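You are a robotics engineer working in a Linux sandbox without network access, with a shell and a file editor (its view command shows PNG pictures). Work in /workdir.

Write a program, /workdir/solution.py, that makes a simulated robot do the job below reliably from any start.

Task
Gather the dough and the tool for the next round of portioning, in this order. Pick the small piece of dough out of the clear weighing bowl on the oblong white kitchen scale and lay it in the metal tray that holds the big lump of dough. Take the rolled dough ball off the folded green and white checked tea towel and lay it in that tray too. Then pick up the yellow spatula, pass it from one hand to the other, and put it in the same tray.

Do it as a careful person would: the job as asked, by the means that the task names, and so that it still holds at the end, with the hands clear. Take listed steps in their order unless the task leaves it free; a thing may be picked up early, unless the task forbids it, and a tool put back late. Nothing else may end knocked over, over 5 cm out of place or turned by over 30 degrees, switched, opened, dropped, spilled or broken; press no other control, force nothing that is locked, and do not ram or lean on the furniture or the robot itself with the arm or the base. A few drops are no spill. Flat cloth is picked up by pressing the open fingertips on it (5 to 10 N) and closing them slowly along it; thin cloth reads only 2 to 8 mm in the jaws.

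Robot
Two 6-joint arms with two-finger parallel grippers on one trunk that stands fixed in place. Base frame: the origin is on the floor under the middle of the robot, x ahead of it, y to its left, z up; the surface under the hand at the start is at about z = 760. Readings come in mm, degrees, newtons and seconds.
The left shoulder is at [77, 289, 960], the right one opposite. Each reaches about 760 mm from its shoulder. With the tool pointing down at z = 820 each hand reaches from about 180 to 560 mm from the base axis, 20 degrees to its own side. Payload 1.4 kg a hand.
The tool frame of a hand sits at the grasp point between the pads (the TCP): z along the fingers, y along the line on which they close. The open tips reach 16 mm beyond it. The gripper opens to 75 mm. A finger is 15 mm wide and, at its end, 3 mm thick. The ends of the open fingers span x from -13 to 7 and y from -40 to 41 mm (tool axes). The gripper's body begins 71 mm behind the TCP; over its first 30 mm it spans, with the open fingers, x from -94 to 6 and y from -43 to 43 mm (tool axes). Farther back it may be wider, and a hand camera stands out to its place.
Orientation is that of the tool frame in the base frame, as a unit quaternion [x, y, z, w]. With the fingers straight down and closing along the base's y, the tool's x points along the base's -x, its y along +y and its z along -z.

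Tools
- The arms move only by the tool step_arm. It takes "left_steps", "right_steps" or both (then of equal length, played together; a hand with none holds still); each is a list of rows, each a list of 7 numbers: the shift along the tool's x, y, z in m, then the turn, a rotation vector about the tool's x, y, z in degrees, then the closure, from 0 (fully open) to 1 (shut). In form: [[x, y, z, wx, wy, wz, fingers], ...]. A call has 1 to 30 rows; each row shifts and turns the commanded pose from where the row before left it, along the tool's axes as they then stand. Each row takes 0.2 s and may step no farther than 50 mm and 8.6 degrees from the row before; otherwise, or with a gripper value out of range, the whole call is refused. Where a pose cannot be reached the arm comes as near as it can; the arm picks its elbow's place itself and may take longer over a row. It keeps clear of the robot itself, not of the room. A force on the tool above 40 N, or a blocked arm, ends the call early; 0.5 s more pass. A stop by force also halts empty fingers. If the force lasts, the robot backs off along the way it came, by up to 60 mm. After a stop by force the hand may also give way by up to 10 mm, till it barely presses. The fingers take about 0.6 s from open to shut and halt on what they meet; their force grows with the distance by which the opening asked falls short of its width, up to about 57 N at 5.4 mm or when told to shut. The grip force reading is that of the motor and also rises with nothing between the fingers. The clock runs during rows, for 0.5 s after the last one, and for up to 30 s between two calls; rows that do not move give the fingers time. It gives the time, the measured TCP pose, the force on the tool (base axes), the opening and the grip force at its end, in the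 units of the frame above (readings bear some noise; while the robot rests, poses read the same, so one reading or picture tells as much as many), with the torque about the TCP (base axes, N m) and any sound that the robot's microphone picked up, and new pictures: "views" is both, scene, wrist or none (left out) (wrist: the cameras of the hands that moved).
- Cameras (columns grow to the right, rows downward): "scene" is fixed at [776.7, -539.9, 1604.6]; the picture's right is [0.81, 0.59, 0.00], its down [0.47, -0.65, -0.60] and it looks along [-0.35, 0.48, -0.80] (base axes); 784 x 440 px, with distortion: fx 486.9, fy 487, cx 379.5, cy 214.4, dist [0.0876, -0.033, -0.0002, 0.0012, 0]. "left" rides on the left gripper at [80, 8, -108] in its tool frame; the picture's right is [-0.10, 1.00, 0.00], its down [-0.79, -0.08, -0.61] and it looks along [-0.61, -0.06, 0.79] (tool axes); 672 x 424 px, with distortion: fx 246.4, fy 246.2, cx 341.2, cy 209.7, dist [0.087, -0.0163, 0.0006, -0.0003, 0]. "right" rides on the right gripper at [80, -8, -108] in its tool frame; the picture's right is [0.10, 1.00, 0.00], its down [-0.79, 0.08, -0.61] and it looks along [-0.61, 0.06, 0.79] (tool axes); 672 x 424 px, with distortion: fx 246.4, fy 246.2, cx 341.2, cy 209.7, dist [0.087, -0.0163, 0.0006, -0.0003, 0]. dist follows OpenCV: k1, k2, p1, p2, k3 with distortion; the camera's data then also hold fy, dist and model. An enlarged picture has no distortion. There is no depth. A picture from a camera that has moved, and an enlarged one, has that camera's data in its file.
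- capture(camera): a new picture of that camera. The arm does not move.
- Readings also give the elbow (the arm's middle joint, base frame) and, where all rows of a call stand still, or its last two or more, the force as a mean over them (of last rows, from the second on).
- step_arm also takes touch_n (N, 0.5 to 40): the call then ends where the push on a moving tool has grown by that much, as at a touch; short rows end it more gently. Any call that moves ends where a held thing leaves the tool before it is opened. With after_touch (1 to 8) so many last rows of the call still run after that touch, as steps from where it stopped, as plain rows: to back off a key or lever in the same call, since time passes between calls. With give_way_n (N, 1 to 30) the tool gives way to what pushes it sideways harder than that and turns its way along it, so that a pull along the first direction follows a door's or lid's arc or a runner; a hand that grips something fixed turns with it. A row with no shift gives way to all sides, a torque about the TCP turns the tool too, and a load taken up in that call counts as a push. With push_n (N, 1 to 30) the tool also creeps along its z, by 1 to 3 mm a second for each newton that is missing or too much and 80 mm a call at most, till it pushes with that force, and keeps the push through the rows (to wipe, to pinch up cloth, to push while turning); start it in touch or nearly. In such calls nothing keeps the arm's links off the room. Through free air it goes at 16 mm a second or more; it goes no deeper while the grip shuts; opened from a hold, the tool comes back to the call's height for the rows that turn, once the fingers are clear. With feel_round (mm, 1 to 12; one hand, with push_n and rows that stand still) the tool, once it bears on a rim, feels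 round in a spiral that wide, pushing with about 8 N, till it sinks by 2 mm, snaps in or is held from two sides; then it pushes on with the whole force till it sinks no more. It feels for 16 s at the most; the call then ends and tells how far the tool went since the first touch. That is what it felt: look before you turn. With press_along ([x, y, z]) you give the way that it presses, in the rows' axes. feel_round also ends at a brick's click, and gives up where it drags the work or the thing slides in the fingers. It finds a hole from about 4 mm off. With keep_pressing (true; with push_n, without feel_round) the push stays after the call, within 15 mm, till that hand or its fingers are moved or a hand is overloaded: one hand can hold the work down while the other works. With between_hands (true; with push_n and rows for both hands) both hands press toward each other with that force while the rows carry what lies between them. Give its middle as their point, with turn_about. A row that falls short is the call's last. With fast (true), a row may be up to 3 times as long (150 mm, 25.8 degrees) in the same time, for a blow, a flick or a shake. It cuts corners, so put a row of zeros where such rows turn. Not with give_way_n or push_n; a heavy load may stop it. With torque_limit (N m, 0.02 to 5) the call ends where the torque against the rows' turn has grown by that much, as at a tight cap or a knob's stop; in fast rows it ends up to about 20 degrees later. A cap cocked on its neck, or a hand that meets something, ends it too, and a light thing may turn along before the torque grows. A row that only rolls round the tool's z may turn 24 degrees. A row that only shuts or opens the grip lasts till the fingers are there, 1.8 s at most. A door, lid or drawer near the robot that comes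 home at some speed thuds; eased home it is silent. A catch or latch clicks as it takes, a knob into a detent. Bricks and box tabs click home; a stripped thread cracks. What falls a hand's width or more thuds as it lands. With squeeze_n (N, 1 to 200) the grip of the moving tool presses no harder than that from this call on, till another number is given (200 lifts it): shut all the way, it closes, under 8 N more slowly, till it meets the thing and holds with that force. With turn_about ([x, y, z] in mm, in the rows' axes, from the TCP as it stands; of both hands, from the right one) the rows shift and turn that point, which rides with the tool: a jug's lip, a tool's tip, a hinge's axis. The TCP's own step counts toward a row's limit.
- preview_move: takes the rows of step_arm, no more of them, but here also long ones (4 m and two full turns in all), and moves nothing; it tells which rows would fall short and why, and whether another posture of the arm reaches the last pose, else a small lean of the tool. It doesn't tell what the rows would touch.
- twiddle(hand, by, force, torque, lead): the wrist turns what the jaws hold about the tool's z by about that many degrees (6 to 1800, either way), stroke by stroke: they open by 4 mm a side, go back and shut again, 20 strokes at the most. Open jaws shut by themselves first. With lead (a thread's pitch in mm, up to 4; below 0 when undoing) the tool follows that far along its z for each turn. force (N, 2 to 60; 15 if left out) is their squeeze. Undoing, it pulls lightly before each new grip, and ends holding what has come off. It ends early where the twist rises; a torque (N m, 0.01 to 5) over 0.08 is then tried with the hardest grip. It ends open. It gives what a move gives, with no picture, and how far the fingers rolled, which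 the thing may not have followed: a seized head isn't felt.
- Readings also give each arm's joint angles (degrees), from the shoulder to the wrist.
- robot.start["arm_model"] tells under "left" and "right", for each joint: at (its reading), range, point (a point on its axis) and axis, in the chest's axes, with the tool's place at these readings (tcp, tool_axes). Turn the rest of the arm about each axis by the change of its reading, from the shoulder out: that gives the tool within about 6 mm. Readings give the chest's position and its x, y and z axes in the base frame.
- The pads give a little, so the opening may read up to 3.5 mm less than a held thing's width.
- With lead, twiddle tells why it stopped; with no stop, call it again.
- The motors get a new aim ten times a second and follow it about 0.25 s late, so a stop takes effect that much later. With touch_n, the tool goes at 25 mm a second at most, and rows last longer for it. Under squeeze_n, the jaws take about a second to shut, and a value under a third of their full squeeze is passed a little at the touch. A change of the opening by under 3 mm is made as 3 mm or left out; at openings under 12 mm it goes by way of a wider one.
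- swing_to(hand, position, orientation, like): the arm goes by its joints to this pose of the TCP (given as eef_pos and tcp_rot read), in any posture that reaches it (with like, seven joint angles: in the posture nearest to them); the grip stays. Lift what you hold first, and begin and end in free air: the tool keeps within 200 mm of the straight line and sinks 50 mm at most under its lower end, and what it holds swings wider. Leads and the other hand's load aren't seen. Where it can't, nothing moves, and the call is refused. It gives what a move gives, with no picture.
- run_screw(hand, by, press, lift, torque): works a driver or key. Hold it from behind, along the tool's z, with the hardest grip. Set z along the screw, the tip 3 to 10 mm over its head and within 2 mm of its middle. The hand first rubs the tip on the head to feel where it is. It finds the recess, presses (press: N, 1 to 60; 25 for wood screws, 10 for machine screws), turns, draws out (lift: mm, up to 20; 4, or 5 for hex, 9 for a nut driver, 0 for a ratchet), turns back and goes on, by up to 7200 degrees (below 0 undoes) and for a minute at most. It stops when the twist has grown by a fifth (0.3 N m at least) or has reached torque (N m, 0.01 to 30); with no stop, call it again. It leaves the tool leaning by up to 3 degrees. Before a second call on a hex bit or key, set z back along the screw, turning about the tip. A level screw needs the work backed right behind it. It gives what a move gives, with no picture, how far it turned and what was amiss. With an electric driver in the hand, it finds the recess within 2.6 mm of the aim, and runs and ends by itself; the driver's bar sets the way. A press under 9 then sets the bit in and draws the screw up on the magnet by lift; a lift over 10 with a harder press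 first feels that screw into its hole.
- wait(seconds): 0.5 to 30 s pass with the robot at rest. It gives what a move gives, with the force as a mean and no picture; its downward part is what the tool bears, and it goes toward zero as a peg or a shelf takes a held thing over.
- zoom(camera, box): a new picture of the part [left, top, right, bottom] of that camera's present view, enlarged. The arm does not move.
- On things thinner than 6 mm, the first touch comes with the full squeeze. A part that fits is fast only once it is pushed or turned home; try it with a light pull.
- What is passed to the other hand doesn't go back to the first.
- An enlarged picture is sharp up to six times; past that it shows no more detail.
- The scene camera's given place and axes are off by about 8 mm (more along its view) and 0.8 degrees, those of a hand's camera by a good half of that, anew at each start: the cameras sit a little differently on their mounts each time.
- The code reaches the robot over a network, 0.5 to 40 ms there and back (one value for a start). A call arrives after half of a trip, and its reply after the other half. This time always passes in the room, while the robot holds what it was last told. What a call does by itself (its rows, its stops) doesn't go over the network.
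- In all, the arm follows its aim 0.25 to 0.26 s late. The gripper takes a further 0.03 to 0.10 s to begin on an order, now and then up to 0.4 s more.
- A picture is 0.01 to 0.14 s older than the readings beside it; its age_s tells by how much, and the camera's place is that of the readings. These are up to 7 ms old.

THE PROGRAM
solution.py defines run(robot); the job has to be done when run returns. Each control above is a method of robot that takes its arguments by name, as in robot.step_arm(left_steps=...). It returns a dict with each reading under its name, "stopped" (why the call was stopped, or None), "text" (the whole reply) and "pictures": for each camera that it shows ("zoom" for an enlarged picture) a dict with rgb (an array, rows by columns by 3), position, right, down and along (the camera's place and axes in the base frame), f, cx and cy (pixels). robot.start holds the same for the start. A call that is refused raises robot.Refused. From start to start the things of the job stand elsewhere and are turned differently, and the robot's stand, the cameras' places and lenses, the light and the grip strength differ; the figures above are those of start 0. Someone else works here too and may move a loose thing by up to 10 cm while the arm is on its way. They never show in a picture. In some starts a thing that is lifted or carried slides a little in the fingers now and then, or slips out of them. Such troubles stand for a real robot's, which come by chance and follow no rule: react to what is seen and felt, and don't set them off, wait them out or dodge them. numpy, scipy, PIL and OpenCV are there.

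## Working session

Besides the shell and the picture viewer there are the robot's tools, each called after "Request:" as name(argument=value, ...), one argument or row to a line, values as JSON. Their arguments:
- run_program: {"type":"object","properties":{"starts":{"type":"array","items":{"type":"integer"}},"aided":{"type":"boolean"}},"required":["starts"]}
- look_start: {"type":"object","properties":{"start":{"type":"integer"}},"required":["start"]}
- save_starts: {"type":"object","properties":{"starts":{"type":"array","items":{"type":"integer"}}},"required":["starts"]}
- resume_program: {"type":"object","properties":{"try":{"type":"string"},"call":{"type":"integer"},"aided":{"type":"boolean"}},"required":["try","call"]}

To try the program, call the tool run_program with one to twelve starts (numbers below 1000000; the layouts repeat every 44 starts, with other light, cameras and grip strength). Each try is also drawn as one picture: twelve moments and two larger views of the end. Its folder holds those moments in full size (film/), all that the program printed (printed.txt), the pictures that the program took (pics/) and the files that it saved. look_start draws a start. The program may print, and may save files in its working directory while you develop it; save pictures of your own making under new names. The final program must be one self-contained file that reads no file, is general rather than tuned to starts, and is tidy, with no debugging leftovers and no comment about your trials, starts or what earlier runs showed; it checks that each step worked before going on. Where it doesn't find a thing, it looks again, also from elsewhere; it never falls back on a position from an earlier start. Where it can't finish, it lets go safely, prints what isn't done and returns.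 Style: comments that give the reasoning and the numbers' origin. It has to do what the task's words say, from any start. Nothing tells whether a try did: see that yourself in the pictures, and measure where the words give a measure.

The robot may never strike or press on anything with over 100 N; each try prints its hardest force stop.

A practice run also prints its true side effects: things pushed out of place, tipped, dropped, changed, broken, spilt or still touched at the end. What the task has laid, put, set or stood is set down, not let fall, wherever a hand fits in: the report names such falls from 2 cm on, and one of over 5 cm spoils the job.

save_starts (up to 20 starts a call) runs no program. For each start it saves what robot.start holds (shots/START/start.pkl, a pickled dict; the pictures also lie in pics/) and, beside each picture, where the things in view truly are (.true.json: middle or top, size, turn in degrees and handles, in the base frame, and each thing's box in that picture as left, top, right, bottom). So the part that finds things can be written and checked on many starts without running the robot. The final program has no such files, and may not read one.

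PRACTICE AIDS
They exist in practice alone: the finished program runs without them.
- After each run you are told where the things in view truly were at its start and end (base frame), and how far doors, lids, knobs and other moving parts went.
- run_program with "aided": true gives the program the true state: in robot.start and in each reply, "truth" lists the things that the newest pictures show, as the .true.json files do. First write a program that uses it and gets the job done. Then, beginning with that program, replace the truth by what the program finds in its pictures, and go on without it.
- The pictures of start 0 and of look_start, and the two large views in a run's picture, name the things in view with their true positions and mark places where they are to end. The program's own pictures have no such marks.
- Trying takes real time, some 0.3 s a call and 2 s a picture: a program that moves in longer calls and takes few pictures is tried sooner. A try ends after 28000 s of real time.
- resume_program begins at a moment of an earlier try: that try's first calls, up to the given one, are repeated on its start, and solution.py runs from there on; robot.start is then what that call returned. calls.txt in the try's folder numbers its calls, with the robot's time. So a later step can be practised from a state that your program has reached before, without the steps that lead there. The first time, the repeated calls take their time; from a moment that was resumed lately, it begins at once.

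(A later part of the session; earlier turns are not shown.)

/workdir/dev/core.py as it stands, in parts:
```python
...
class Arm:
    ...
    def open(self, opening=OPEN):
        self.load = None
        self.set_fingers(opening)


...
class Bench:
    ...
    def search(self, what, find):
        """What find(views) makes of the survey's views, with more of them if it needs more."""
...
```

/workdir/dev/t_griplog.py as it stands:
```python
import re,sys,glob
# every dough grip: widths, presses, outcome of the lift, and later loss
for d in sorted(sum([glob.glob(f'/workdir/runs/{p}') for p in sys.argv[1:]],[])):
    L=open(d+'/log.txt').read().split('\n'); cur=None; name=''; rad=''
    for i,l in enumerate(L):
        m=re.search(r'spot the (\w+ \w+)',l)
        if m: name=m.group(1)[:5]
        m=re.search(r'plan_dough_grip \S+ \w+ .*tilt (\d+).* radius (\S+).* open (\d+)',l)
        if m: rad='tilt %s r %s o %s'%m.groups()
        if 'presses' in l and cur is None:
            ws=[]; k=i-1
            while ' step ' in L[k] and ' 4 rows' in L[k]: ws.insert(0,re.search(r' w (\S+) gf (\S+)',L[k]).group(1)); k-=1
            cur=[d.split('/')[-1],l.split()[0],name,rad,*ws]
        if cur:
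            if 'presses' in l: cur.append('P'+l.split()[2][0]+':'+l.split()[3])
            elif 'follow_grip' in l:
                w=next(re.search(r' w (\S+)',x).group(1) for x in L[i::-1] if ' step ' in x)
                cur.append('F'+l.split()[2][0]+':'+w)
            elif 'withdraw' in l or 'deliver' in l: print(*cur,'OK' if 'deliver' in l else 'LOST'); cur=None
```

Request:
run_program(
  starts=[51,78,92,93,54,58,105,65,113,72,120,79],
  aided=true,
)

```text
start 51: the program ran to its end; ended at 530 s after 238 calls; force stops 0; side effects: none; picture: runs/047_start51/film.png
truly, at the start (base frame, mm): dough piece middle [743.0, -136.0, 812.0]; work tray top [708.0, 119.0, 763.0], turned -86.0 degrees; dough ball middle [480.0, -30.0, 786.0]; spatula middle [351.0, 207.0, 763.0], turned 172.0 degrees; work tray middle [708.0, 119.0, 774.0], turned -86.0 degrees; folded tea towel middle [455.0, -5.0, 768.0], turned -90.0 degrees; scale zero button middle [632.0, -129.0, 787.0], slid to -0.0 (shut 0.0, open 2.0); dough ball middle [614.0, 347.0, 773.0]
truly, at the end (base frame, mm): dough piece middle [684.0, 28.0, 771.0]; work tray top [708.0, 119.0, 763.0], turned -86.0 degrees; dough ball middle [661.0, 86.0, 776.0]; spatula middle [622.0, 126.0, 766.0], turned 96.0 degrees; work tray middle [708.0, 119.0, 774.0], turned -86.0 degrees
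truly, parts that move: scale zero button slides from 0 (shut) to 2 (open) mm: -0 at the start, -0 to -0 on the way, -0 at the end; scale power button slides from 0 (shut) to 2 (open) mm: -0 at the start, -0 to -0 on the way, -0 at the end; round scale tare button slides from 0 (shut) to 2 (open) mm: -0 at the start, -0 to -0 on the way, -0 at the end; round scale power button slides from 0 (shut) to 2 (open) mm: -0 at the start, -0 to -0 on the way, -0 at the end

start 78: the program ran to its end; ended at 537 s after 303 calls; force stops 0; side effects: none; picture: runs/047_start78/film.png
truly, at the start (base frame, mm): dough piece middle [288.0, -692.0, 812.0]; work tray top [443.0, -487.0, 763.0], turned -131.0 degrees; dough ball middle [177.0, -431.0, 786.0]; spatula middle [232.0, -179.0, 763.0], turned -48.0 degrees; work tray middle [443.0, -487.0, 774.0], turned -131.0 degrees; folded tea towel middle [177.0, -396.0, 768.0], turned -135.0 degrees; dough piece middle [439.0, -504.0, 773.0]; dough piece middle [480.0, -440.0, 770.0]; scale zero button middle [215.0, -609.0, 787.0], slid to -0.0 (shut 0.0, open 2.0); dough piece middle [432.0, -539.0, 771.0]; scale power button middle [302.0, -622.0, 787.0], slid to -0.0 (shut 0.0, open 2.0); dough piece middle [457.0, -528.0, 772.0]; dough ball middle [545.0, -337.0, 774.0]; dough piece middle [448.0, -577.0, 770.0]; dough ball middle [538.0, -259.0, 773.0]; dough piece middle [470.0, -562.0, 771.0]
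truly, at the end (base frame, mm): dough piece middle [382.0, -513.0, 771.0]; work tray top [445.0, -488.0, 763.0], turned -131.0 degrees; dough ball middle [422.0, -450.0, 772.0]; spatula middle [390.0, -413.0, 766.0], turned 47.0 degrees; work tray middle [445.0, -488.0, 774.0], turned -131.0 degrees; folded tea towel middle [176.0, -393.0, 768.0], turned -135.0 degrees; scale zero button middle [215.0, -609.0, 787.0], slid to -0.0 (shut 0.0, open 2.0); scale power button middle [302.0, -622.0, 787.0], slid to -0.0 (shut 0.0, open 2.0); weighing bowl middle [244.0, -704.0, 833.0], turned 172.0 degrees; dough piece middle [440.0, -505.0, 773.0]; kitchen scale middle [248.0, -677.0, 780.0], turned 171.0 degrees; dough piece middle [434.0, -540.0, 771.0]; dough piece middle [459.0, -529.0, 772.0]; dough piece middle [449.0, -578.0, 770.0]; dough piece middle [482.0, -440.0, 770.0]; dough piece middle [472.0, -563.0, 771.0]
truly, parts that move: scale zero button slides from 0 (shut) to 2 (open) mm: -0 at the start, -0 to -0 on the way, -0 at the end; scale power button slides from 0 (shut) to 2 (open) mm: -0 at the start, -0 to -0 on the way, -0 at the end; round scale tare button slides from 0 (shut) to 2 (open) mm: -0 at the start, -0 to -0 on the way, -0 at the end; round scale power button slides from 0 (shut) to 2 (open) mm: -0 at the start, -0 to -0 on the way, -0 at the end
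the piece of dough: the right arm was stopped in row 5 (right hand): the held thing left the tool; the commanded pose is now the measured one
the dough ball: the right arm was stopped in row 7 (right hand): the held thing left the tool; the commanded pose is now the measured one
the dough ball: it isn't in the right hand any more
the dough ball: the right arm was stopped in row 2 (right hand): the held thing left the tool; the commanded pose is now the measured one
the dough ball: the right arm was stopped in row 1 (right hand): the held thing left the tool; the commanded pose is now the measured one
the dough ball: it isn't in the right hand any more
the dough ball: the right arm was stopped in row 2 (right hand): the held thing left the tool; the commanded pose is now the measured one
the dough ball: the right arm was stopped in row 4 (right hand): the held thing left the tool; the commanded pose is now the measured one

start 92: the program ran to its end; ended at 396 s after 196 calls; force stops 0; side effects: none; picture: runs/047_start92/film.png
truly, at the start (base frame, mm): dough piece middle [693.0, -336.0, 812.0]; work tray top [658.0, -81.0, 763.0], turned -86.0 degrees; dough ball middle [430.0, -230.0, 786.0]; spatula middle [326.0, 31.0, 763.0], turned 159.0 degrees; work tray middle [658.0, -81.0, 774.0], turned -86.0 degrees; folded tea towel middle [405.0, -205.0, 768.0], turned -90.0 degrees; scale zero button middle [582.0, -328.0, 787.0], slid to -0.0 (shut 0.0, open 2.0); dough ball middle [564.0, 148.0, 773.0]; scale power button middle [654.0, -277.0, 787.0], slid to -0.0 (shut 0.0, open 2.0); dough piece middle [667.0, -97.0, 773.0]; dough piece middle [651.0, -21.0, 770.0]; dough ball middle [611.0, 145.0, 774.0]; dough ball middle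 [624.0, 97.0, 774.0]; dough piece middle [687.0, -125.0, 771.0]; dough ball middle [611.0, 195.0, 772.0]
truly, at the end (base frame, mm): dough piece middle [654.0, -172.0, 771.0]; work tray top [658.0, -81.0, 763.0], turned -86.0 degrees; dough ball middle [620.0, -125.0, 773.0]; spatula middle [565.0, -74.0, 766.0], turned 98.0 degrees; work tray middle [658.0, -81.0, 774.0], turned -86.0 degrees; folded tea towel middle [405.0, -205.0, 768.0], turned -90.0 degrees; scale zero button middle [582.0, -328.0, 787.0], slid to -0.0 (shut 0.0, open 2.0)
truly, parts that move: scale zero button slides from 0 (shut) to 2 (open) mm: -0 at the start, -0 to -0 on the way, -0 at the end; scale power button slides from 0 (shut) to 2 (open) mm: -0 at the start, -0 to -0 on the way, -0 at the end; round scale tare button slides from 0 (shut) to 2 (open) mm: -0 at the start, -0 to -0 on the way, -0 at the end; round scale power button slides from 0 (shut) to 2 (open) mm: -0 at the start, -0 to -0 on the way, -0 at the end

start 93: the program ran to its end; ended at 570 s after 263 calls; force stops 0; side effects: none; picture: runs/047_start93/film.png
truly, at the start (base frame, mm): dough piece middle [763.0, 218.0, 812.0]; work tray top [558.0, 373.0, 763.0], turned -41.0 degrees; dough ball middle [502.0, 106.0, 786.0]; spatula middle [255.0, 189.0, 763.0], turned -15.0 degrees; work tray middle [558.0, 373.0, 774.0], turned -41.0 degrees; dough ball middle [330.0, 468.0, 773.0]; folded tea towel middle [467.0, 106.0, 768.0], turned -45.0 degrees; dough ball middle [407.0, 474.0, 774.0]; dough ball middle [366.0, 499.0, 774.0]; dough ball middle [329.0, 535.0, 772.0]; dough piece middle [510.0, 410.0, 770.0]; dough ball middle [393.0, 532.0, 772.0]; dough ball middle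 [438.0, 510.0, 773.0]; dough ball middle [299.0, 566.0, 774.0]; tray of dough balls middle [311.0, 560.0, 774.0], turned -42.0 degrees; dough ball middle [361.0, 568.0, 773.0]
truly, at the end (base frame, mm): dough piece middle [473.0, 307.0, 772.0]; work tray top [558.0, 373.0, 763.0], turned -41.0 degrees; dough ball middle [417.0, 360.0, 773.0]; spatula middle [539.0, 305.0, 766.0], turned -46.0 degrees; work tray middle [558.0, 373.0, 774.0], turned -41.0 degrees; dough ball middle [330.0, 468.0, 773.0]; dough ball middle [329.0, 535.0, 772.0]; dough ball middle [299.0, 566.0, 774.0]; dough ball middle [366.0, 499.0, 774.0]; tray of dough balls middle [311.0, 560.0, 774.0], turned -42.0 degrees; dough ball middle [263.0, 603.0, 773.0]; dough ball middle [224.0, 625.0, 774.0]; dough ball middle [318.0, 605.0, 773.0]; dough ball middle [361.0, 568.0, 773.0]; dough ball middle [285.0, 630.0, 772.0]; dough ball middle [407.0, 474.0, 774.0]
truly, parts that move: scale zero button slides from 0 (shut) to 2 (open) mm: -0 at the start, -0 to -0 on the way, -0 at the end; scale power button slides from 0 (shut) to 2 (open) mm: -0 at the start, -0 to -0 on the way, -0 at the end; round scale power button slides from 0 (shut) to 2 (open) mm: -0 at the start, -0 to -0 on the way, -0 at the end; round scale tare button slides from 0 (shut) to 2 (open) mm: -0 at the start, -0 to -0 on the way, -0 at the end
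the spatula: the right arm can't reach [252. 192. 772.]

start 54: the program ran to its end; ended at 400 s after 197 calls; force stops 0; side effects: none; picture: runs/047_start54/film.png
truly, at the start (base frame, mm): dough piece middle [693.0, -286.0, 812.0]; work tray top [658.0, -31.0, 763.0], turned -86.0 degrees; dough ball middle [430.0, -180.0, 786.0]; spatula middle [331.0, 38.0, 763.0], turned 165.0 degrees; work tray middle [658.0, -31.0, 774.0], turned -86.0 degrees; folded tea towel middle [405.0, -155.0, 768.0], turned -90.0 degrees; scale zero button middle [582.0, -279.0, 787.0], slid to -0.0 (shut 0.0, open 2.0); dough ball middle [564.0, 197.0, 773.0]; scale power button middle [654.0, -227.0, 787.0], slid to -0.0 (shut 0.0, open 2.0); dough piece middle [667.0, -47.0, 773.0]; dough piece middle [651.0, 29.0, 770.0]; dough ball middle [624.0, 147.0, 774.0]; dough ball middle [612.0, 194.0, 774.0]; dough piece middle [687.0, -76.0, 771.0]; kitchen scale middle [654.0, -304.0, 780.0], turned -144.0 degrees; dough piece middle [697.0, -50.0, 772.0]
truly, at the end (base frame, mm): dough piece middle [646.0, -125.0, 771.0]; work tray top [658.0, -31.0, 763.0], turned -86.0 degrees; dough ball middle [621.0, -80.0, 773.0]; spatula middle [579.0, -38.0, 766.0], turned 89.0 degrees; work tray middle [658.0, -31.0, 774.0], turned -86.0 degrees; folded tea towel middle [405.0, -155.0, 768.0], turned -90.0 degrees
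truly, parts that move: scale zero button slides from 0 (shut) to 2 (open) mm: -0 at the start, -0 to -0 on the way, -0 at the end; scale power button slides from 0 (shut) to 2 (open) mm: -0 at the start, -0 to -0 on the way, -0 at the end; round scale tare button slides from 0 (shut) to 2 (open) mm: -0 at the start, -0 to -0 on the way, -0 at the end; round scale power button slides from 0 (shut) to 2 (open) mm: -0 at the start, -0 to -0 on the way, -0 at the end

start 58: the program ran to its end; ended at 382 s after 193 calls; force stops 0; side effects: none; picture: runs/047_start58/film.png
truly, at the start (base frame, mm): dough piece middle [693.0, -286.0, 812.0]; work tray top [658.0, -31.0, 763.0], turned -86.0 degrees; dough ball middle [430.0, -180.0, 786.0]; spatula middle [236.0, 45.0, 763.0], turned -44.0 degrees; work tray middle [658.0, -31.0, 774.0], turned -86.0 degrees; folded tea towel middle [405.0, -155.0, 768.0], turned -90.0 degrees; dough ball middle [564.0, 197.0, 773.0]; scale zero button middle [582.0, -279.0, 787.0], slid to -0.0 (shut 0.0, open 2.0); dough ball middle [612.0, 194.0, 774.0]; dough ball middle [624.0, 147.0, 774.0]; dough ball middle [611.0, 245.0, 772.0]; dough ball middle [611.0, 289.0, 774.0]; tray of dough balls middle [616.0, 275.0, 774.0], turned -87.0 degrees; dough ball middle [654.0, 198.0, 772.0]; scale power button middle [654.0, -227.0, 787.0], slid to -0.0 (shut 0.0, open 2.0); dough piece middle [651.0, 29.0, 770.0]
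truly, at the end (base frame, mm): dough piece middle [631.0, -124.0, 771.0]; work tray top [658.0, -31.0, 763.0], turned -86.0 degrees; dough ball middle [616.0, -18.0, 774.0]; spatula middle [574.0, -28.0, 766.0], turned -84.0 degrees; work tray middle [658.0, -31.0, 774.0], turned -86.0 degrees; folded tea towel middle [405.0, -155.0, 768.0], turned -90.0 degrees
truly, parts that move: scale zero button slides from 0 (shut) to 2 (open) mm: -0 at the start, -0 to -0 on the way, -0 at the end; scale power button slides from 0 (shut) to 2 (open) mm: -0 at the start, -0 to -0 on the way, -0 at the end; round scale tare button slides from 0 (shut) to 2 (open) mm: -0 at the start, -0 to -0 on the way, -0 at the end; round scale power button slides from 0 (shut) to 2 (open) mm: -0 at the start, -0 to -0 on the way, -0 at the end

start 105: the program ran to its end; ended at 499 s after 234 calls; force stops 0; side effects: none; picture: runs/047_start105/film.png
truly, at the start (base frame, mm): dough piece middle [743.0, -336.0, 812.0]; work tray top [708.0, -81.0, 763.0], turned -86.0 degrees; dough ball middle [480.0, -230.0, 786.0]; spatula middle [303.0, -41.0, 763.0], turned -6.0 degrees; work tray middle [708.0, -81.0, 774.0], turned -86.0 degrees; folded tea towel middle [455.0, -205.0, 768.0], turned -90.0 degrees; dough ball middle [614.0, 147.0, 773.0]; scale zero button middle [632.0, -329.0, 787.0], slid to -0.0 (shut 0.0, open 2.0); dough ball middle [662.0, 144.0, 774.0]; dough ball middle [661.0, 195.0, 772.0]; dough ball middle [674.0, 97.0, 774.0]; dough ball middle [661.0, 239.0, 774.0]; tray of dough balls middle [666.0, 225.0, 774.0], turned -87.0 degrees; scale power button middle [704.0, -277.0, 787.0], slid to -0.0 (shut 0.0, open 2.0); dough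 ball middle [662.0, 290.0, 773.0]; dough ball middle [704.0, 148.0, 772.0]
truly, at the end (base frame, mm): dough piece middle [706.0, -168.0, 771.0]; work tray top [708.0, -81.0, 763.0], turned -86.0 degrees; dough ball middle [671.0, -77.0, 773.0]; spatula middle [631.0, -71.0, 766.0], turned 92.0 degrees; work tray middle [708.0, -81.0, 774.0], turned -86.0 degrees; folded tea towel middle [455.0, -205.0, 768.0], turned -90.0 degrees
truly, parts that move: scale zero button slides from 0 (shut) to 2 (open) mm: -0 at the start, -0 to -0 on the way, -0 at the end; scale power button slides from 0 (shut) to 2 (open) mm: -0 at the start, -0 to -0 on the way, -0 at the end; round scale tare button slides from 0 (shut) to 2 (open) mm: -0 at the start, -0 to -0 on the way, -0 at the end; round scale power button slides from 0 (shut) to 2 (open) mm: -0 at the start, -0 to -0 on the way, -0 at the end

start 65: the program ran to its end; ended at 442 s after 213 calls; force stops 0; side effects: none; picture: runs/047_start65/film.png
truly, at the start (base frame, mm): dough piece middle [693.0, -336.0, 812.0]; work tray top [658.0, -81.0, 763.0], turned -86.0 degrees; dough ball middle [430.0, -230.0, 786.0]; spatula middle [296.0, 48.0, 763.0], turned 38.0 degrees; work tray middle [658.0, -81.0, 774.0], turned -86.0 degrees; folded tea towel middle [405.0, -205.0, 768.0], turned -90.0 degrees; dough ball middle [564.0, 148.0, 773.0]; scale zero button middle [582.0, -328.0, 787.0], slid to -0.0 (shut 0.0, open 2.0); dough ball middle [611.0, 145.0, 774.0]; dough ball middle [624.0, 97.0, 774.0]; dough ball middle [611.0, 195.0, 772.0]; scale power button middle [654.0, -277.0, 787.0], slid to -0.0 (shut 0.0, open 2.0); dough ball middle [611.0, 239.0, 774.0]; tray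 of dough balls middle [616.0, 226.0, 774.0], turned -87.0 degrees; dough piece middle [667.0, -97.0, 773.0]; dough piece middle [651.0, -21.0, 770.0]
truly, at the end (base frame, mm): dough piece middle [648.0, -162.0, 771.0]; work tray top [658.0, -81.0, 763.0], turned -86.0 degrees; dough ball middle [614.0, -117.0, 774.0]; spatula middle [581.0, -70.0, 766.0], turned 79.0 degrees; work tray middle [658.0, -81.0, 774.0], turned -86.0 degrees; folded tea towel middle [405.0, -205.0, 768.0], turned -90.0 degrees
truly, parts that move: scale zero button slides from 0 (shut) to 2 (open) mm: -0 at the start, -0 to -0 on the way, -0 at the end; scale power button slides from 0 (shut) to 2 (open) mm: -0 at the start, -0 to -0 on the way, -0 at the end; round scale tare button slides from 0 (shut) to 2 (open) mm: -0 at the start, -0 to -0 on the way, -0 at the end; round scale power button slides from 0 (shut) to 2 (open) mm: -0 at the start, -0 to -0 on the way, -0 at the end

start 113: the program ran to its end; ended at 530 s after 244 calls; force stops 0; side effects: none; picture: runs/047_start113/film.png
truly, at the start (base frame, mm): dough piece middle [727.0, 182.0, 812.0]; work tray top [523.0, 337.0, 763.0], turned -41.0 degrees; dough ball middle [467.0, 71.0, 786.0]; spatula middle [244.0, 180.0, 763.0], turned -23.0 degrees; work tray middle [523.0, 337.0, 774.0], turned -41.0 degrees; dough ball middle [294.0, 432.0, 773.0]; dough ball middle [330.0, 464.0, 774.0]; dough ball middle [294.0, 499.0, 772.0]; dough ball middle [372.0, 439.0, 774.0]; dough ball middle [358.0, 497.0, 772.0]; dough ball middle [326.0, 533.0, 773.0]; dough ball middle [263.0, 530.0, 774.0]; dough ball middle [403.0, 474.0, 773.0]; tray of dough balls middle [276.0, 524.0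, 774.0], turned -42.0 degrees; dough ball middle [385.0, 531.0, 773.0]; dough ball middle [282.0, 569.0, 773.0]
truly, at the end (base frame, mm): dough piece middle [464.0, 256.0, 771.0]; work tray top [523.0, 338.0, 763.0], turned -41.0 degrees; dough ball middle [581.0, 265.0, 773.0]; spatula middle [476.0, 311.0, 766.0], turned 137.0 degrees; work tray middle [523.0, 338.0, 774.0], turned -41.0 degrees; dough ball middle [263.0, 530.0, 774.0]; dough ball middle [294.0, 432.0, 773.0]; dough ball middle [294.0, 499.0, 772.0]; dough ball middle [227.0, 567.0, 773.0]; tray of dough balls middle [276.0, 524.0, 774.0], turned -42.0 degrees; dough ball middle [330.0, 464.0, 774.0]; dough ball middle [282.0, 569.0, 773.0]; dough ball middle [326.0, 533.0, 773.0]; dough ball middle [188.0, 590.0, 774.0]; dough ball middle [249.0, 595.0, 772.0]; dough ball middle [358.0, 497.0, 772.0]
truly, parts that move: scale zero button slides from 0 (shut) to 2 (open) mm: -0 at the start, -0 to -0 on the way, -0 at the end; scale power button slides from 0 (shut) to 2 (open) mm: -0 at the start, -0 to -0 on the way, -0 at the end; round scale power button slides from 0 (shut) to 2 (open) mm: -0 at the start, -0 to -0 on the way, -0 at the end; round scale tare button slides from 0 (shut) to 2 (open) mm: -0 at the start, -0 to -0 on the way, -0 at the end

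start 72: the program ran to its end; ended at 439 s after 225 calls; force stops 0; side effects: none; picture: runs/047_start72/film.png
truly, at the start (base frame, mm): dough piece middle [643.0, -436.0, 812.0]; work tray top [608.0, -181.0, 763.0], turned -86.0 degrees; dough ball middle [380.0, -330.0, 786.0]; spatula middle [280.0, 13.0, 763.0], turned -144.0 degrees; work tray middle [608.0, -181.0, 774.0], turned -86.0 degrees; folded tea towel middle [355.0, -305.0, 768.0], turned -90.0 degrees; dough ball middle [514.0, 47.0, 773.0]; dough ball middle [562.0, 44.0, 774.0]; dough ball middle [561.0, 95.0, 772.0]; scale zero button middle [532.0, -429.0, 787.0], slid to -0.0 (shut 0.0, open 2.0); dough ball middle [574.0, -3.0, 774.0]; dough ball middle [561.0, 139.0, 774.0]; tray of dough balls middle [566.0, 125.0, 774.0], turned -87.0 degrees; dough piece middle [617.0, -197.0, 773.0]; scale power button middle [603.0, -377.0, 787.0], slid to -0.0 (shut 0.0, open 2.0); dough ball middle [604.0, 48.0, 772.0]
truly, at the end (base frame, mm): dough piece middle [580.0, -255.0, 771.0]; work tray top [608.0, -181.0, 763.0], turned -86.0 degrees; dough ball middle [574.0, -167.0, 773.0]; spatula middle [515.0, -171.0, 766.0], turned 94.0 degrees; work tray middle [608.0, -181.0, 774.0], turned -86.0 degrees; folded tea towel middle [355.0, -304.0, 768.0], turned -90.0 degrees; scale zero button middle [532.0, -429.0, 787.0], slid to -0.0 (shut 0.0, open 2.0); weighing bowl middle [622.0, -474.0, 833.0], turned -142.0 degrees
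truly, parts that move: scale zero button slides from 0 (shut) to 2 (open) mm: -0 at the start, -0 to -0 on the way, -0 at the end; scale power button slides from 0 (shut) to 2 (open) mm: -0 at the start, -0 to -0 on the way, -0 at the end; round scale tare button slides from 0 (shut) to 2 (open) mm: -0 at the start, -0 to -0 on the way, -0 at the end; round scale power button slides from 0 (shut) to 2 (open) mm: -0 at the start, -0 to -0 on the way, -0 at the end
the dough ball: it isn't in the right hand any more

start 120: the program ran to its end; ended at 495 s after 235 calls; force stops 0; side effects: none; picture: runs/047_start120/film.png
truly, at the start (base frame, mm): dough piece middle [763.0, 218.0, 812.0]; work tray top [558.0, 373.0, 763.0], turned -41.0 degrees; dough ball middle [502.0, 106.0, 786.0]; spatula middle [247.0, 198.0, 763.0], turned 50.0 degrees; work tray middle [558.0, 373.0, 774.0], turned -41.0 degrees; dough ball middle [330.0, 468.0, 773.0]; dough ball middle [366.0, 499.0, 774.0]; dough ball middle [329.0, 535.0, 772.0]; dough ball middle [407.0, 474.0, 774.0]; dough ball middle [299.0, 566.0, 774.0]; folded tea towel middle [467.0, 106.0, 768.0], turned -45.0 degrees; tray of dough balls middle [311.0, 560.0, 774.0], turned -42.0 degrees; dough ball middle [393.0, 532.0, 772.0]; dough ball middle [361.0, 568.0, 773.0]; dough ball middle [438.0, 510.0, 773.0]; dough ball middle [263.0, 603.0, 773.0]
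truly, at the end (base frame, mm): dough piece middle [471.0, 317.0, 772.0]; work tray top [558.0, 373.0, 763.0], turned -41.0 degrees; dough ball middle [425.0, 356.0, 773.0]; spatula middle [533.0, 325.0, 766.0], turned -42.0 degrees; work tray middle [558.0, 373.0, 774.0], turned -41.0 degrees; dough ball middle [330.0, 468.0, 773.0]; dough ball middle [299.0, 566.0, 774.0]; dough ball middle [329.0, 535.0, 772.0]; dough ball middle [366.0, 499.0, 774.0]; dough ball middle [263.0, 603.0, 773.0]; tray of dough balls middle [311.0, 560.0, 774.0], turned -42.0 degrees; dough ball middle [224.0, 625.0, 774.0]; dough ball middle [318.0, 605.0, 773.0]; dough ball middle [361.0, 568.0, 773.0]; dough ball middle [285.0, 630.0, 772.0]; dough ball middle [407.0, 474.0, 774.0]
truly, parts that move: scale zero button slides from 0 (shut) to 2 (open) mm: -0 at the start, -0 to -0 on the way, -0 at the end; scale power button slides from 0 (shut) to 2 (open) mm: -0 at the start, -0 to -0 on the way, -0 at the end; round scale power button slides from 0 (shut) to 2 (open) mm: -0 at the start, -0 to -0 on the way, -0 at the end; round scale tare button slides from 0 (shut) to 2 (open) mm: -0 at the start, -0 to -0 on the way, -0 at the end

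start 79: the program ran to its end; ended at 381 s after 192 calls; force stops 0; side effects: none; picture: runs/047_start79/film.png
truly, at the start (base frame, mm): dough piece middle [693.0, -386.0, 812.0]; work tray top [658.0, -131.0, 763.0], turned -86.0 degrees; dough ball middle [430.0, -280.0, 786.0]; spatula middle [331.0, -48.0, 763.0], turned 169.0 degrees; work tray middle [658.0, -131.0, 774.0], turned -86.0 degrees; folded tea towel middle [405.0, -255.0, 768.0], turned -90.0 degrees; scale zero button middle [582.0, -379.0, 787.0], slid to -0.0 (shut 0.0, open 2.0); dough ball middle [564.0, 97.0, 773.0]; scale power button middle [653.0, -327.0, 787.0], slid to -0.0 (shut 0.0, open 2.0); dough ball middle [612.0, 94.0, 774.0]; dough piece middle [667.0, -147.0, 773.0]; dough ball middle [624.0, 47.0, 774.0]; dough ball middle [611.0, 145.0, 772.0]; dough piece middle [651.0, -71.0, 770.0]; dough piece middle [687.0, -176.0, 771.0]; kitchen scale middle [654.0, -404.0, 780.0], turned -144.0 degrees
truly, at the end (base frame, mm): dough piece middle [637.0, -221.0, 771.0]; work tray top [658.0, -131.0, 763.0], turned -86.0 degrees; dough ball middle [616.0, -148.0, 773.0]; spatula middle [567.0, -131.0, 766.0], turned 92.0 degrees; work tray middle [658.0, -131.0, 774.0], turned -86.0 degrees; folded tea towel middle [405.0, -255.0, 768.0], turned -90.0 degrees; scale zero button middle [582.0, -379.0, 787.0], slid to -0.0 (shut 0.0, open 2.0)
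truly, parts that move: scale zero button slides from 0 (shut) to 2 (open) mm: -0 at the start, -0 to -0 on the way, -0 at the end; scale power button slides from 0 (shut) to 2 (open) mm: -0 at the start, -0 to -0 on the way, -0 at the end; round scale power button slides from 0 (shut) to 2 (open) mm: -0 at the start, -0 to -0 on the way, -0 at the end; round scale tare button slides from 0 (shut) to 2 (open) mm: -0 at the start, -0 to -0 on the way, -0 at the end
```

```bash
cd /workdir; python dev/t_griplog.py '047*' | cut -c5-150; grep -n "left the tool\|heard" runs/047_start78/log.txt | cut -c1-130
```

```text
start105 [83] piece tilt 24 r 12.3 o 39 27.8 24.0 20.0 PT:20.0 FT:20.0 FT:20.0 FT:20.0 OK
start105 [123] dough tilt 0 r 13.7 o 41 31.1 27.0 21.1 PT:21.1 FT:21.1 FT:21.3 FT:21.3 OK
start113 [87] piece tilt 67 r 12.3 o 43 28.1 24.1 20.0 PF:20.0 PT:16.3 FT:16.3 FT:16.3 FT:16.3 OK
start113 [128] dough tilt 21 r 13.7 o 41 31.1 27.0 27.0 PT:27.0 FT:27.0 FT:22.9 FT:22.9 OK
start120 [84] piece tilt 39 r 12.6 o 39 28.5 24.6 20.7 PT:20.7 FT:20.7 FT:20.7 FT:20.7 OK
start120 [122] dough tilt 30 r 13.8 o 42 31.8 26.7 22.8 PT:22.8 FT:22.8 FT:22.8 FT:22.8 OK
start51 [79] piece tilt 33 r 12.0 o 39 28.1 23.2 19.2 PT:19.2 FT:19.2 FT:19.1 FT:19.1 OK
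start51 [120] dough tilt 6 r 13.7 o 41 31.0 27.0 23.0 PT:23.0 FT:23.0 FT:23.0 FT:23.0 OK
start54 [61] piece tilt 33 r 11.8 o 38 26.9 23.1 18.7 PT:18.7 FT:18.7 FT:18.7 FT:18.7 OK
start54 [103] dough tilt 0 r 13.6 o 41 30.6 26.5 22.8 PT:22.8 FT:22.8 FT:22.4 FT:22.4 OK
start58 [63] piece tilt 36 r 12.2 o 38 28.1 23.2 19.0 PT:19.0 FT:19.0 FT:19.0 FT:19.0 OK
start58 [99] dough tilt 0 r 13.5 o 41 31.2 26.2 22.4 PT:22.4 FT:22.4 FT:20.9 FT:20.9 OK
start65 [65] piece tilt 30 r 11.9 o 38 27.3 23.4 19.5 PT:19.5 FT:19.5 FT:19.2 FT:19.2 OK
start65 [109] dough tilt 0 r 14.0 o 42 32.1 27.0 23.1 PF:23.1 PT:19.2 FT:19.2 FT:19.2 FT:19.2 OK
start72 [68] piece tilt 33 r 12.2 o 38 27.8 23.7 20.0 PT:20.0 FT:20.0 FT:20.0 FT:20.0 OK
start72 [104] dough tilt 0 r 14.1 o 42 31.8 27.8 24.1 PT:24.1 FT:24.1 FF:21.8 LOST
start72 [132] dough tilt 0 r 13.2 o 40 28.1 24.4 24.4 PT:24.4 FT:24.4 FT:20.0 PT:16.3 FT:16.3 OK
start78 [49] piece tilt 6 r 12.2 o 38 28.2 23.1 23.1 PT:23.1 FT:23.1 LOST
start78 [94] dough tilt 9 r 13.0 o 40 30.9 25.8 22.8 PT:22.8 FF:22.8 LOST
start78 [161] dough tilt 22 r 13.0 o 40 25.8 22.4 19.7 PT:19.7 FT:19.7 LOST
start78 [221] dough tilt 0 r 12.4 o 39 26.9 22.1 18.4 18.4 PT:18.4 FT:18.4 LOST
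start79 [63] piece tilt 36 r 12.5 o 39 28.9 23.7 20.7 PT:20.7 FT:20.7 FT:20.7 FT:20.7 OK
start79 [101] dough tilt 0 r 13.8 o 42 31.1 27.0 22.9 PT:22.9 FT:22.9 FT:22.9 FT:22.9 OK
start92 [64] piece tilt 30 r 12.3 o 39 28.1 24.1 20.0 PT:20.0 FT:20.0 FT:20.0 FT:20.0 OK
start92 [104] dough tilt 0 r 14.1 o 42 31.9 27.0 24.1 PT:24.1 FT:24.1 FT:24.1 FT:24.1 OK
start93 [89] piece tilt 42 r 12.4 o 41 28.8 24.0 20.8 PF:20.8 PT:15.2 FT:15.2 FT:15.2 FT:15.2 OK
start93 [127] dough tilt 30 r 14.0 o 42 32.0 27.2 23.2 PT:23.2 FT:23.2 FT:23.2 FT:23.2 OK
107:[52]    step r 12 rows -> [ 281.  -707.7  839.6] F [0.5 0.8 0.8] w 19.0 gf 0.5 stopped in row 5 (right hand): the held thing l
193:[97]    step r 12 rows -> [ 177.2 -443.3  806.3] F [ 0.1 -1.   0.4] w 21.1 gf 0.1 stopped in row 7 (right hand): the held thin
259:[130]    step r 4 rows -> [ 177.6 -452.2  794.8] F [-0.2 -0.2  0.4] w 18.0 gf 0.2 stopped in row 2 (right hand): the held thin
323:[164]    step r 12 rows -> [ 171.9 -457.1  793. ] F [-0.8  0.3  0.8] w 18.7 gf 2.2 stopped in row 1 (right hand): the held thi
390:[197]    step r 4 rows -> [ 168.  -471.4  794.1] F [0.2 0.2 0.5] w 17.0 gf 0.4 stopped in row 2 (right hand): the held thing l
439:[224]    step r 12 rows -> [ 168.8 -473.1  801.2] F [-0.7 -0.2 -0.3] w 14.3 gf 0.9 stopped in row 4 (right hand): the held thi
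```

```bash
cd /workdir; grep -v "capture\|plan_dough_place\|grip inf\|(moved)\| go  \|look (\|travel\|fit " runs/047_start78/log.txt | awk -F'[][]' '$2>=36 && $2<=262' | grep -v "step . \([5-9]\|1[013-9]\|2[0-9]\|30\) rows" | sed 's/the commanded pose is now.*//; s/(0\.[0-9]s)//; s/the piece of dough/P/; s/the dough ball/B/' | cut -c1-150 | grep -v "spot.*used True.*size\|withdraw" | head -120
```

```text
[44]    step r 4 rows -> [ 282.  -707.4  825.7] F [ 2.3 -3.4  6.2] w 37.7 gf 0.1 
[45]    step r 4 rows -> [ 280.7 -708.2  825.7] F [ 2.8 -3.4  6. ] w 37.7 gf 0.2 
[45] settle right miss [-0.7 -0.6  3.3] rot [-0.3  0.   0. ] 
[46]    step r 4 rows -> [ 281.2 -710.2  825.7] F [ 2.3 -4.   5.7] w 28.2 gf 1.3 
[47]    step r 4 rows -> [ 281.2 -710.4  825.7] F [ 0.5 -0.5  4.6] w 23.1 gf 0.8 
[48]    step r 4 rows -> [ 281.2 -710.4  825.7] F [ 0.9 -0.9  4.3] w 23.1 gf 0.7 
[49] presses True 23.1 
[51] follow_grip True [-0.8  0.  12.5] err [-14.1  -6.9   2.6] 
[52]    step r 12 rows -> [ 281.  -707.7  839.6] F [0.5 0.8 0.8] w 19.0 gf 0.5 stopped in row 5 (right hand): the held thing left the tool; 
[54] follow_grip True [-0.8  0.  12.5] err [-14.7  -5.1   4. ] 
[60] follow_grip True [-0.3  0.  12.8] err [-10.8  -5.1   1.4] 
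[62] settle right miss [-0.7  1.4 -1.1] rot [-0.2  0.   0.2] 
[63]    step r 4 rows -> [ 373.9 -525.4  783.4] F [ 3.  -1.3 -2.2] w 46.2 gf 0.0 
[66]    step r 4 rows -> [ 378.  -525.9  857.5] F [ 2.4 -1.8 -0.4] w 75.1 gf 0.0 
[68] deliver P done (6.4s)
[68] plan_dough_grip 84.0 left [ 161.5 -423.8  793.2] tilt 66 q [-80.  87.  27.  -2. -12. -17.] radius 13.0 focus [0. 0. 0.] crowd 77.0 open 40 
[68] plan_dough_grip 5.2 right [ 162.3 -434.7  794.5] tilt 9 q [-50.  15. 139.  33.  -2.   8.] radius 13.0 focus [0. 0. 0.] crowd 0.0 open 40 (1.1s)
[71] spot B right True mark None used False [ 164.6 -434.   785.5] err [-12.4  -3.   -0.5] 
[72]    step r 12 rows -> [ 274.6 -426.4 1048.2] F [-0.2 -1.   0.4] w 75.1 gf 0.0 
[74] spot B right True mark None used False [ 165.3 -434.3  785.5] err [-11.7  -3.3  -0.5] 
[75]    step r 12 rows -> [ 224.7 -491.9  955.8] F [-0.1  1.8  0.1] w 75.1 gf 0.1 
[77] spot B right True mark None used False [ 164.1 -433.6  785.5] err [-12.9  -2.6  -0.5] 
[77] plan_dough_grip 83.9 left [ 164.  -423.3  793.2] tilt 66 q [-80.  87.  28.  -2. -12. -17.] radius 13.0 focus [0. 0. 0.] crowd 77.0 open 40 
[77] plan_dough_grip 5.2 right [ 164.7 -434.3  794.5] tilt 9 q [-51.  15. 140.  32.  -1.   5.] radius 13.0 focus [0. 0. 0.] crowd 0.0 open 40 (1.4s)
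[79]    step r 4 rows -> [ 167.4 -443.5  895.9] F [0.6 0.4 0.2] w 39.1 gf 0.0 
[81] spot B right True mark None used False [ 174.1 -435.6  785.5] err [-2.9 -4.6 -0.5] 
[84] spot B right True mark None used False [ 175.  -436.   785.5] err [-2.  -5.  -0.5] 
[87] spot B right False mark None used False [ 175.  -436.   785.5] err [-2.  -5.  -0.5] 
[90] settle right miss [-0.5 -0.1  4.2] rot [ 0.   0.1 -0.2] 
[91]    step r 4 rows -> [ 176.4 -443.4  790.6] F [ 1.5  0.4 15.7] w 30.9 gf 5.6 
[92]    step r 4 rows -> [ 176.2 -443.7  790.6] F [ 1.8 -0.7 16.2] w 25.8 gf 6.4 
[93]    step r 4 rows -> [ 176.2 -443.8  790.6] F [ 0.5 -0.9 15.3] w 22.8 gf 3.8 
[94] presses True 22.8 
[96] follow_grip False [-1.5  0.  13.1] err [-4.9 -9.4  0.4] 
[97]    step r 12 rows -> [ 177.2 -443.3  806.3] F [ 0.1 -1.   0.4] w 21.1 gf 0.1 stopped in row 7 (right hand): the held thing left the tool; 
[99] follow_grip False [-1.5  0.  13.1] err [-6.9 -7.5  2.6] 
[100]    step r 4 rows -> [ 177.1 -443.4  806.3] F [ 0.3  0.3 -0.1] w 36.0 gf 0.1 
[104]    step r 4 rows -> [ 231.4 -468.1 1017.4] F [-1.6  0.4 -1. ] w 75.1 gf 0.0 
[105] spot B scene True mark None used False [ 167.6 -432.2  785.5] err [-13.4  -2.2  -0.5] 
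[105] plan_dough_grip 83.8 left [ 167.4 -421.9  793.2] tilt 66 q [-80.  86.  29.  -3. -12. -17.] radius 13.0 focus [0. 0. 0.] crowd 77.0 open 40 
[105] plan_dough_grip 5.2 right [ 168.  -432.3  794.5] tilt 6 q [-44.  11. 143.  29.  -2.  20.] radius 13.0 focus [0. 0. 0.] crowd 0.0 open 40 (1.1s)
[108] spot B right True mark None used False [ 169.1 -432.7  785.5] err [-11.9  -2.7  -0.5] 
[111] spot B right True mark None used False [ 169.3 -433.6  785.5] err [-11.7  -3.6  -0.5] 
[114] spot B right True mark None used False [ 168.8 -433.3  785.5] err [-12.2  -3.3  -0.5] 
[114] plan_dough_grip 87.3 left [ 167.5 -422.2  794.9] tilt 67 q [-80.  84.  32.  -6.  -9. -21.] radius 13.0 focus [0. 0. 0.] crowd 77.0 open 40 
[114] plan_dough_grip 4.6 right [ 171.5 -435.4  796.9] tilt 10 q [-45.  12. 141.  33.   4.  46.] radius 13.0 focus [0. 0. 0.] crowd 1.7 open 40 (1.3s)
[116]    step r 4 rows -> [ 176.6 -441.3  898.5] F [ 1.1 -1.5  0.6] w 39.1 gf 0.2 
[118] spot B right True mark None used False [ 172.4 -435.4  785.5] err [-8.6 -5.4 -0.5] 
[121] spot B right True mark None used False [ 174.  -435.   785.5] err [-7.  -5.  -0.5] 
[124] spot B right True mark None used False [ 175.8 -435.8  785.5] err [-5.2 -5.8 -0.5] 
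[127] settle right miss [-1.2 -1.5  5.1] rot [-0.5  0.5 -0.1] 
[128]    step r 4 rows -> [ 180.2 -449.   792.9] F [ 1.  -0.2 16.8] w 25.5 gf 0.0 
[129]    step r 4 rows -> [ 179.7 -450.9  792.7] F [ 1.4 -0.4 16.1] w 21.8 gf 0.0 
[130]    step r 4 rows -> [ 177.6 -452.2  794.8] F [-0.2 -0.2  0.4] w 18.0 gf 0.2 stopped in row 2 (right hand): the held thing left the tool; 
[131]    step r 4 rows -> [ 178.  -448.8  795.3] F [0.9 0.  3.4] w 36.0 gf 0.1 
[135]    step r 4 rows -> [ 231.9 -470.7 1015.2] F [-0.9  2.3 -2.3] w 75.1 gf 0.0 
[135] plan_dough_grip 87.8 left [ 173.5 -424.8  794.9] tilt 67 q [-81.  87.  28.  -4.  -3. -18.] radius 13.0 focus [0. 0. 0.] crowd 77.0 open 40 
[135] plan_dough_grip 2.6 right [ 178.9 -440.4  795.3] tilt 22 q [-53.  28. 126.  45.  -1. -12.] radius 13.0 focus [0. 0. 0.] crowd 0.5 open 40 
[138] spot B right True mark None used False [ 169.3 -444.3  785.5] err [-11.7  -4.3  -0.5] 
[141] spot B right True mark None used False [ 169.2 -443.4  785.5] err [-11.8  -3.4  -0.5] 
[144] spot B right True mark None used False [ 169.  -443.6  785.5] err [-12.   -3.6  -0.5] 
[144] plan_dough_grip 2.2 right [ 174.  -446.1  795.3] tilt 22 q [-42.  27. 128.  44.  -5.  26.] radius 13.0 focus [0. 0. 0.] crowd 0.0 open 40 
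[146]    step r 4 rows -> [ 174.4 -450.2  893.2] F [ 0.9 -1.3  0.4] w 39.1 gf 0.1 
[148] spot B right True mark None used False [ 170.2 -442.7  785.5] err [-10.8  -2.7  -0.5] 
[157] settle right miss [ 0.3 -1.   5.7] rot [0.  0.2 0.1] 
[158]    step r 4 rows -> [ 175.4 -455.3  790.2] F [ 2.5 -0.7 13.9] w 25.8 gf 0.0 
[159]    step r 4 rows -> [ 174.9 -455.8  790.2] F [ 2.6 -1.3 13.4] w 22.4 gf 0.1 
[160]    step r 4 rows -> [ 174.4 -456.2  790.1] F [ 1.6 -1.8 12.7] w 19.7 gf 0.8 
[161] presses True 19.7 
[163] follow_grip True [-1.5  0.  15.7] err [-8.3 -5.5 -0.2] 
[164]    step r 12 rows -> [ 171.9 -457.1  793. ] F [-0.8  0.3  0.8] w 18.7 gf 2.2 stopped in row 1 (right hand): the held thing left the tool; 
[166] follow_grip True [-1.7  0.  15.5] err [-7.6 -5.1  2. ] 
[172] follow_grip False [-1.7  0.  15.5] err [-30.9  47.3  44.2] 
[173]    step r 4 rows -> [ 415.6 -458.5  827.5] F [-1.   0.6  0.6] w 35.7 gf 0.1 
[176]    step r 4 rows -> [ 230.6 -471.7 1017.7] F [ 0.8 -0.4 -1.4] w 74.8 gf 0.0 
[177] spot B scene True mark None used False [ 164.5 -460.6  785.5] err [-10.5  -3.6   0.5] 
[177] plan_dough_grip 0.2 right [ 164.5 -460.6  795. ] tilt 0 q [-51.   9. 144.  24.  -1.  30.] radius 13.0 focus [0. 0. 0.] crowd 0.0 open 40 
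[180] plan_dough_grip 0.4 right [ 163.8 -462.   795. ] tilt 0 q [-51.   9. 144.  24.  -1.  30.] radius 15.2 focus [-14.7   2.8   0. ] crowd 0.0 open 4
[182]    step r 4 rows -> [ 168.2 -469.5  900.3] F [ 1.2 -1.9  0.8] w 43.9 gf 0.1 
[192]    step r 4 rows -> [ 167.5 -471.1  793.5] F [-0.9  0.4  6.5] w 43.5 gf 0.2 
[193]    step r 4 rows -> [ 167.5 -471.1  793.2] F [-1.2  4.4  9.3] w 43.5 gf 0.0 
[193] settle right miss [ 0.5 -0.5  2. ] rot [-0.1 -0.1 -0.2] 
[194]    step r 4 rows -> [ 167.7 -472.1  793.3] F [-1.5  1.7  8.8] w 32.0 gf 2.6 
[195]    step r 4 rows -> [ 168.2 -471.9  793.4] F [-0.8 -0.8  9.6] w 27.2 gf 1.4 
[196]    step r 4 rows -> [ 168.1 -471.9  793.5] F [-0.3  0.2  9.2] w 20.7 gf 3.1 
[197]    step r 4 rows -> [ 168.  -471.4  794.1] F [0.2 0.2 0.5] w 17.0 gf 0.4 stopped in row 2 (right hand): the held thing left the tool; 
[198]    step r 4 rows -> [ 167.9 -471.6  794. ] F [-0.7  1.   1.5] w 36.0 gf 0.0 
[202]    step r 4 rows -> [ 230.1 -470.6 1014.8] F [-2.2  0.6 -2.6] w 74.8 gf 0.0 
[202] plan_dough_grip 4.2 right [ 170.9 -466.   796.3] tilt 27 q [-49.  35. 117.  51.  -6.  12.] radius 15.2 focus [-14.7   2.8   0. ] crowd 0.0 open 
[205] plan_dough_grip 4.3 right [ 163.8 -461.5  795. ] tilt 0 q [-51.   8. 144.  25.  -1.  30.] radius 12.4 focus [-19.    6.1   0. ] crowd 0.0 open 3
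[207]    step r 4 rows -> [ 167.4 -469.9  901.1] F [ 0.2 -0.4  0.7] w 38.8 gf 0.1 
[216] settle right miss [0.4 0.1 1.9] rot [-0.2 -0.   0. ] 
[217]    step r 4 rows -> [ 166.  -470.9  793.8] F [-1.6  1.4  4.8] w 26.9 gf 0.2 
[218]    step r 4 rows -> [ 166.4 -470.7  793.8] F [-1.2  0.5  4.6] w 22.1 gf 0.6 
[219]    step r 4 rows -> [ 166.5 -470.5  793.8] F [-1.6  1.8  3.9] w 18.4 gf 1.1 
[220]    step r 4 rows -> [ 166.5 -470.5  793.8] F [-2.3  0.8  5.2] w 18.4 gf 1.1 
[221] presses True 18.4 
[223] follow_grip True [ 0.8  0.  11.8] err [-10.3  -4.1   1.1] 
[224]    step r 12 rows -> [ 168.8 -473.1  801.2] F [-0.7 -0.2 -0.3] w 14.3 gf 0.9 stopped in row 4 (right hand): the held thing left the tool; 
[226] follow_grip True [ 1.9  0.  12.5] err [-10.6  -3.6   1.2] 
[229]    step r 12 rows -> [ 418.5 -457.1  825. ] F [-0.5  1.   1. ] w 13.9 gf 1.0 
[232] follow_grip True [ 2.2  0.  12.7] err [-9.9 -7.6  0.5] 
[234]    step r 4 rows -> [ 417.7 -456.7  783.2] F [ 2.5 -0.8 -2. ] w 13.9 gf 0.8 
[235] settle right miss [ 0.4 -0.6 -0.1] rot [0.1 0.  0.2] 
[236]    step r 4 rows -> [ 421.4 -457.3  786.1] F [ 1.8  0.5 -2.7] w 46.2 gf 0.0 
[239]    step r 4 rows -> [ 422.5 -456.   855.5] F [-0.1  0.1 -2. ] w 75.1 gf 0.1 
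[241] deliver B done (19.4s)
[243] spot scene True [ 223.6 -178.5  763.5] yaw -48.2 x.z -0.00 y.z 0.00 err [-8.4  0.5  0.5] true yaw -48.0 
[243] plan_pass left give [ 0.4 -0.  13. ] take [33.5 -0.  -8.6] meet [ 500. -120.  930.] (1.2s)
[246]    step l 4 rows -> [ 215.6 -151.4  884.3] F [-0.8  4.8 -0.6] w 36.0 gf 0.1 
[248] fitted left [ 225.9 -179.7  763.2] yaw -48.9 x.z -0.00 y.z 0.01 err [-6.1 -0.7  0.2] true yaw -48.0 change [-2.5 -1.  -0.2] [ 0.3  0.  -0.7] 
[248] spot left True [ 225.9 -179.7  763.2] yaw -48.9 x.z -0.00 y.z 0.01 err [-6.1 -0.7  0.2] true yaw -48.0 
[251] fitted left [ 227.8 -179.5  763.4] yaw -49.0 x.z -0.01 y.z 0.01 err [-4.2 -0.5  0.4] true yaw -48.0 change [-1.1 -1.5  0.2] [ 0.   0.1 -0.2] 
[251] spot left True [ 227.8 -179.5  763.4] yaw -49.0 x.z -0.01 y.z 0.01 err [-4.2 -0.5  0.4] true yaw -48.0 
[254] fitted left [ 227.7 -179.4  765.1] yaw -48.5 x.z -0.00 y.z 0.01 err [-4.3 -0.4  2.1] true yaw -48.0 change [0.2 0.  1.7] [ 0.3 -0.3  0.5] 
[254] spot left True [ 227.7 -179.4  765.1] yaw -48.5 x.z -0.00 y.z 0.01 err [-4.3 -0.4  2.1] true yaw -48.0 
[256]    step l 4 rows -> [ 230.9 -184.4  782.4] F [ 1.9 -4.9  4.2] w 10.9 gf 32.3 
[260]    step l 4 rows -> [ 242.1 -189.   830.9] F [ 0.5 -1.2  0. ] w 10.9 gf 32.6 
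[262] fitted left [ 239.1 -183.7  818.4] yaw -48.3 x.z -0.01 y.z 0.05 err [-3.9  0.3  7.4] true yaw -48.0 change [ 1.1 -0.6 -1.7] [ 0.6 -2.6  0.3] 
[262] follow_grip True grip [-0.1  0.7 14.6] [ -7.5  -0.6 -56.5] 
```

```bash
cd /workdir; cat > dev/t_touch.py <<'EOF'
import re,sys,glob
rows=[]
for d in sorted(sum([glob.glob(f'/workdir/runs/{p}/log.txt') for p in sys.argv[1:]],[])):
    L=open(d).read().split('\n')
    for i,l in enumerate(L):
        if ' settle ' not in l: continue
        nxt=L[i+1:i+12]
        k=next((j for j,x in enumerate(nxt) if ' step ' not in x),None)
        if k is None or k==0 or not ('presses' in nxt[k] or 'follow_grip' in nxt[k] and 'grip [' not in nxt[k]): continue
        mz=float(re.search(r'miss \[(.*?)\]',l).group(1).split()[2])
        st=next(x for x in L[i::-1] if ' step ' in x)
        F=[float(x) for x in re.search(r'F \[(.*?)\]',st).group(1).split()]; z=float(re.search(r'-> \[(.*?)\]',st).group(1).split()[2])
        gf=float(re.search(r'gf (\S+)',nxt[0]).group(1))
        out=next(('OK' if 'deliver' in x else 'LOST' for x in L[i:] if 'withdraw' in x or 'deliver' in x),'?')
        rows.append((F[2],mz,gf,'piece' if z>808 else 'ball',out,d.split('/')[-2][:3]+d.split('/')[-2][9:]))
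rows.sort()
import collections
for lo,hi in ((-20,-1),(-1,1),(1,2),(2,3),(3,4)):
    r=[x for x in rows if lo<=x[0]<hi]; print(lo,hi,len(r),collections.Counter((x[3],x[4]) for x in r).most_common(),'gf>0.6',sum(x[2]>0.6 for x in r),'mz>2',sum(x[1]>2 for x in r))
for x in rows:
    if x[0]>=4: print(*x)
EOF
python dev/t_touch.py '039*' '04[0-37]*'
```

```text
-20 -1 4 [(('ball', 'OK'), 2), (('piece', 'OK'), 1), (('piece', 'LOST'), 1)] gf>0.6 0 mz>2 2
-1 1 25 [(('piece', 'OK'), 14), (('ball', 'OK'), 7), (('piece', 'LOST'), 4)] gf>0.6 1 mz>2 8
1 2 32 [(('ball', 'OK'), 13), (('piece', 'OK'), 11), (('piece', 'LOST'), 6), (('ball', 'LOST'), 2)] gf>0.6 2 mz>2 7
2 3 21 [(('piece', 'OK'), 9), (('ball', 'OK'), 6), (('piece', 'LOST'), 3), (('ball', 'LOST'), 3)] gf>0.6 3 mz>2 6
3 4 5 [(('ball', 'OK'), 2), (('ball', 'LOST'), 2), (('piece', 'OK'), 1)] gf>0.6 1 mz>2 1
4.1 1.3 0.1 ball OK 04083
4.1 2.3 1.1 ball OK 03983
4.1 2.6 0.1 ball OK 047113
4.2 1.4 0.5 ball OK 03934
4.5 3.1 0.3 ball OK 04349
5.2 2.1 1.5 ball LOST 04083
5.4 1.6 0.6 ball OK 04026
5.9 1.9 0.2 ball LOST 04778
6.0 3.3 1.3 piece LOST 04778
12.8 1.9 4.1 ball LOST 03983
14.5 5.7 0.0 ball LOST 04778
15.7 4.2 5.6 ball LOST 04778
```

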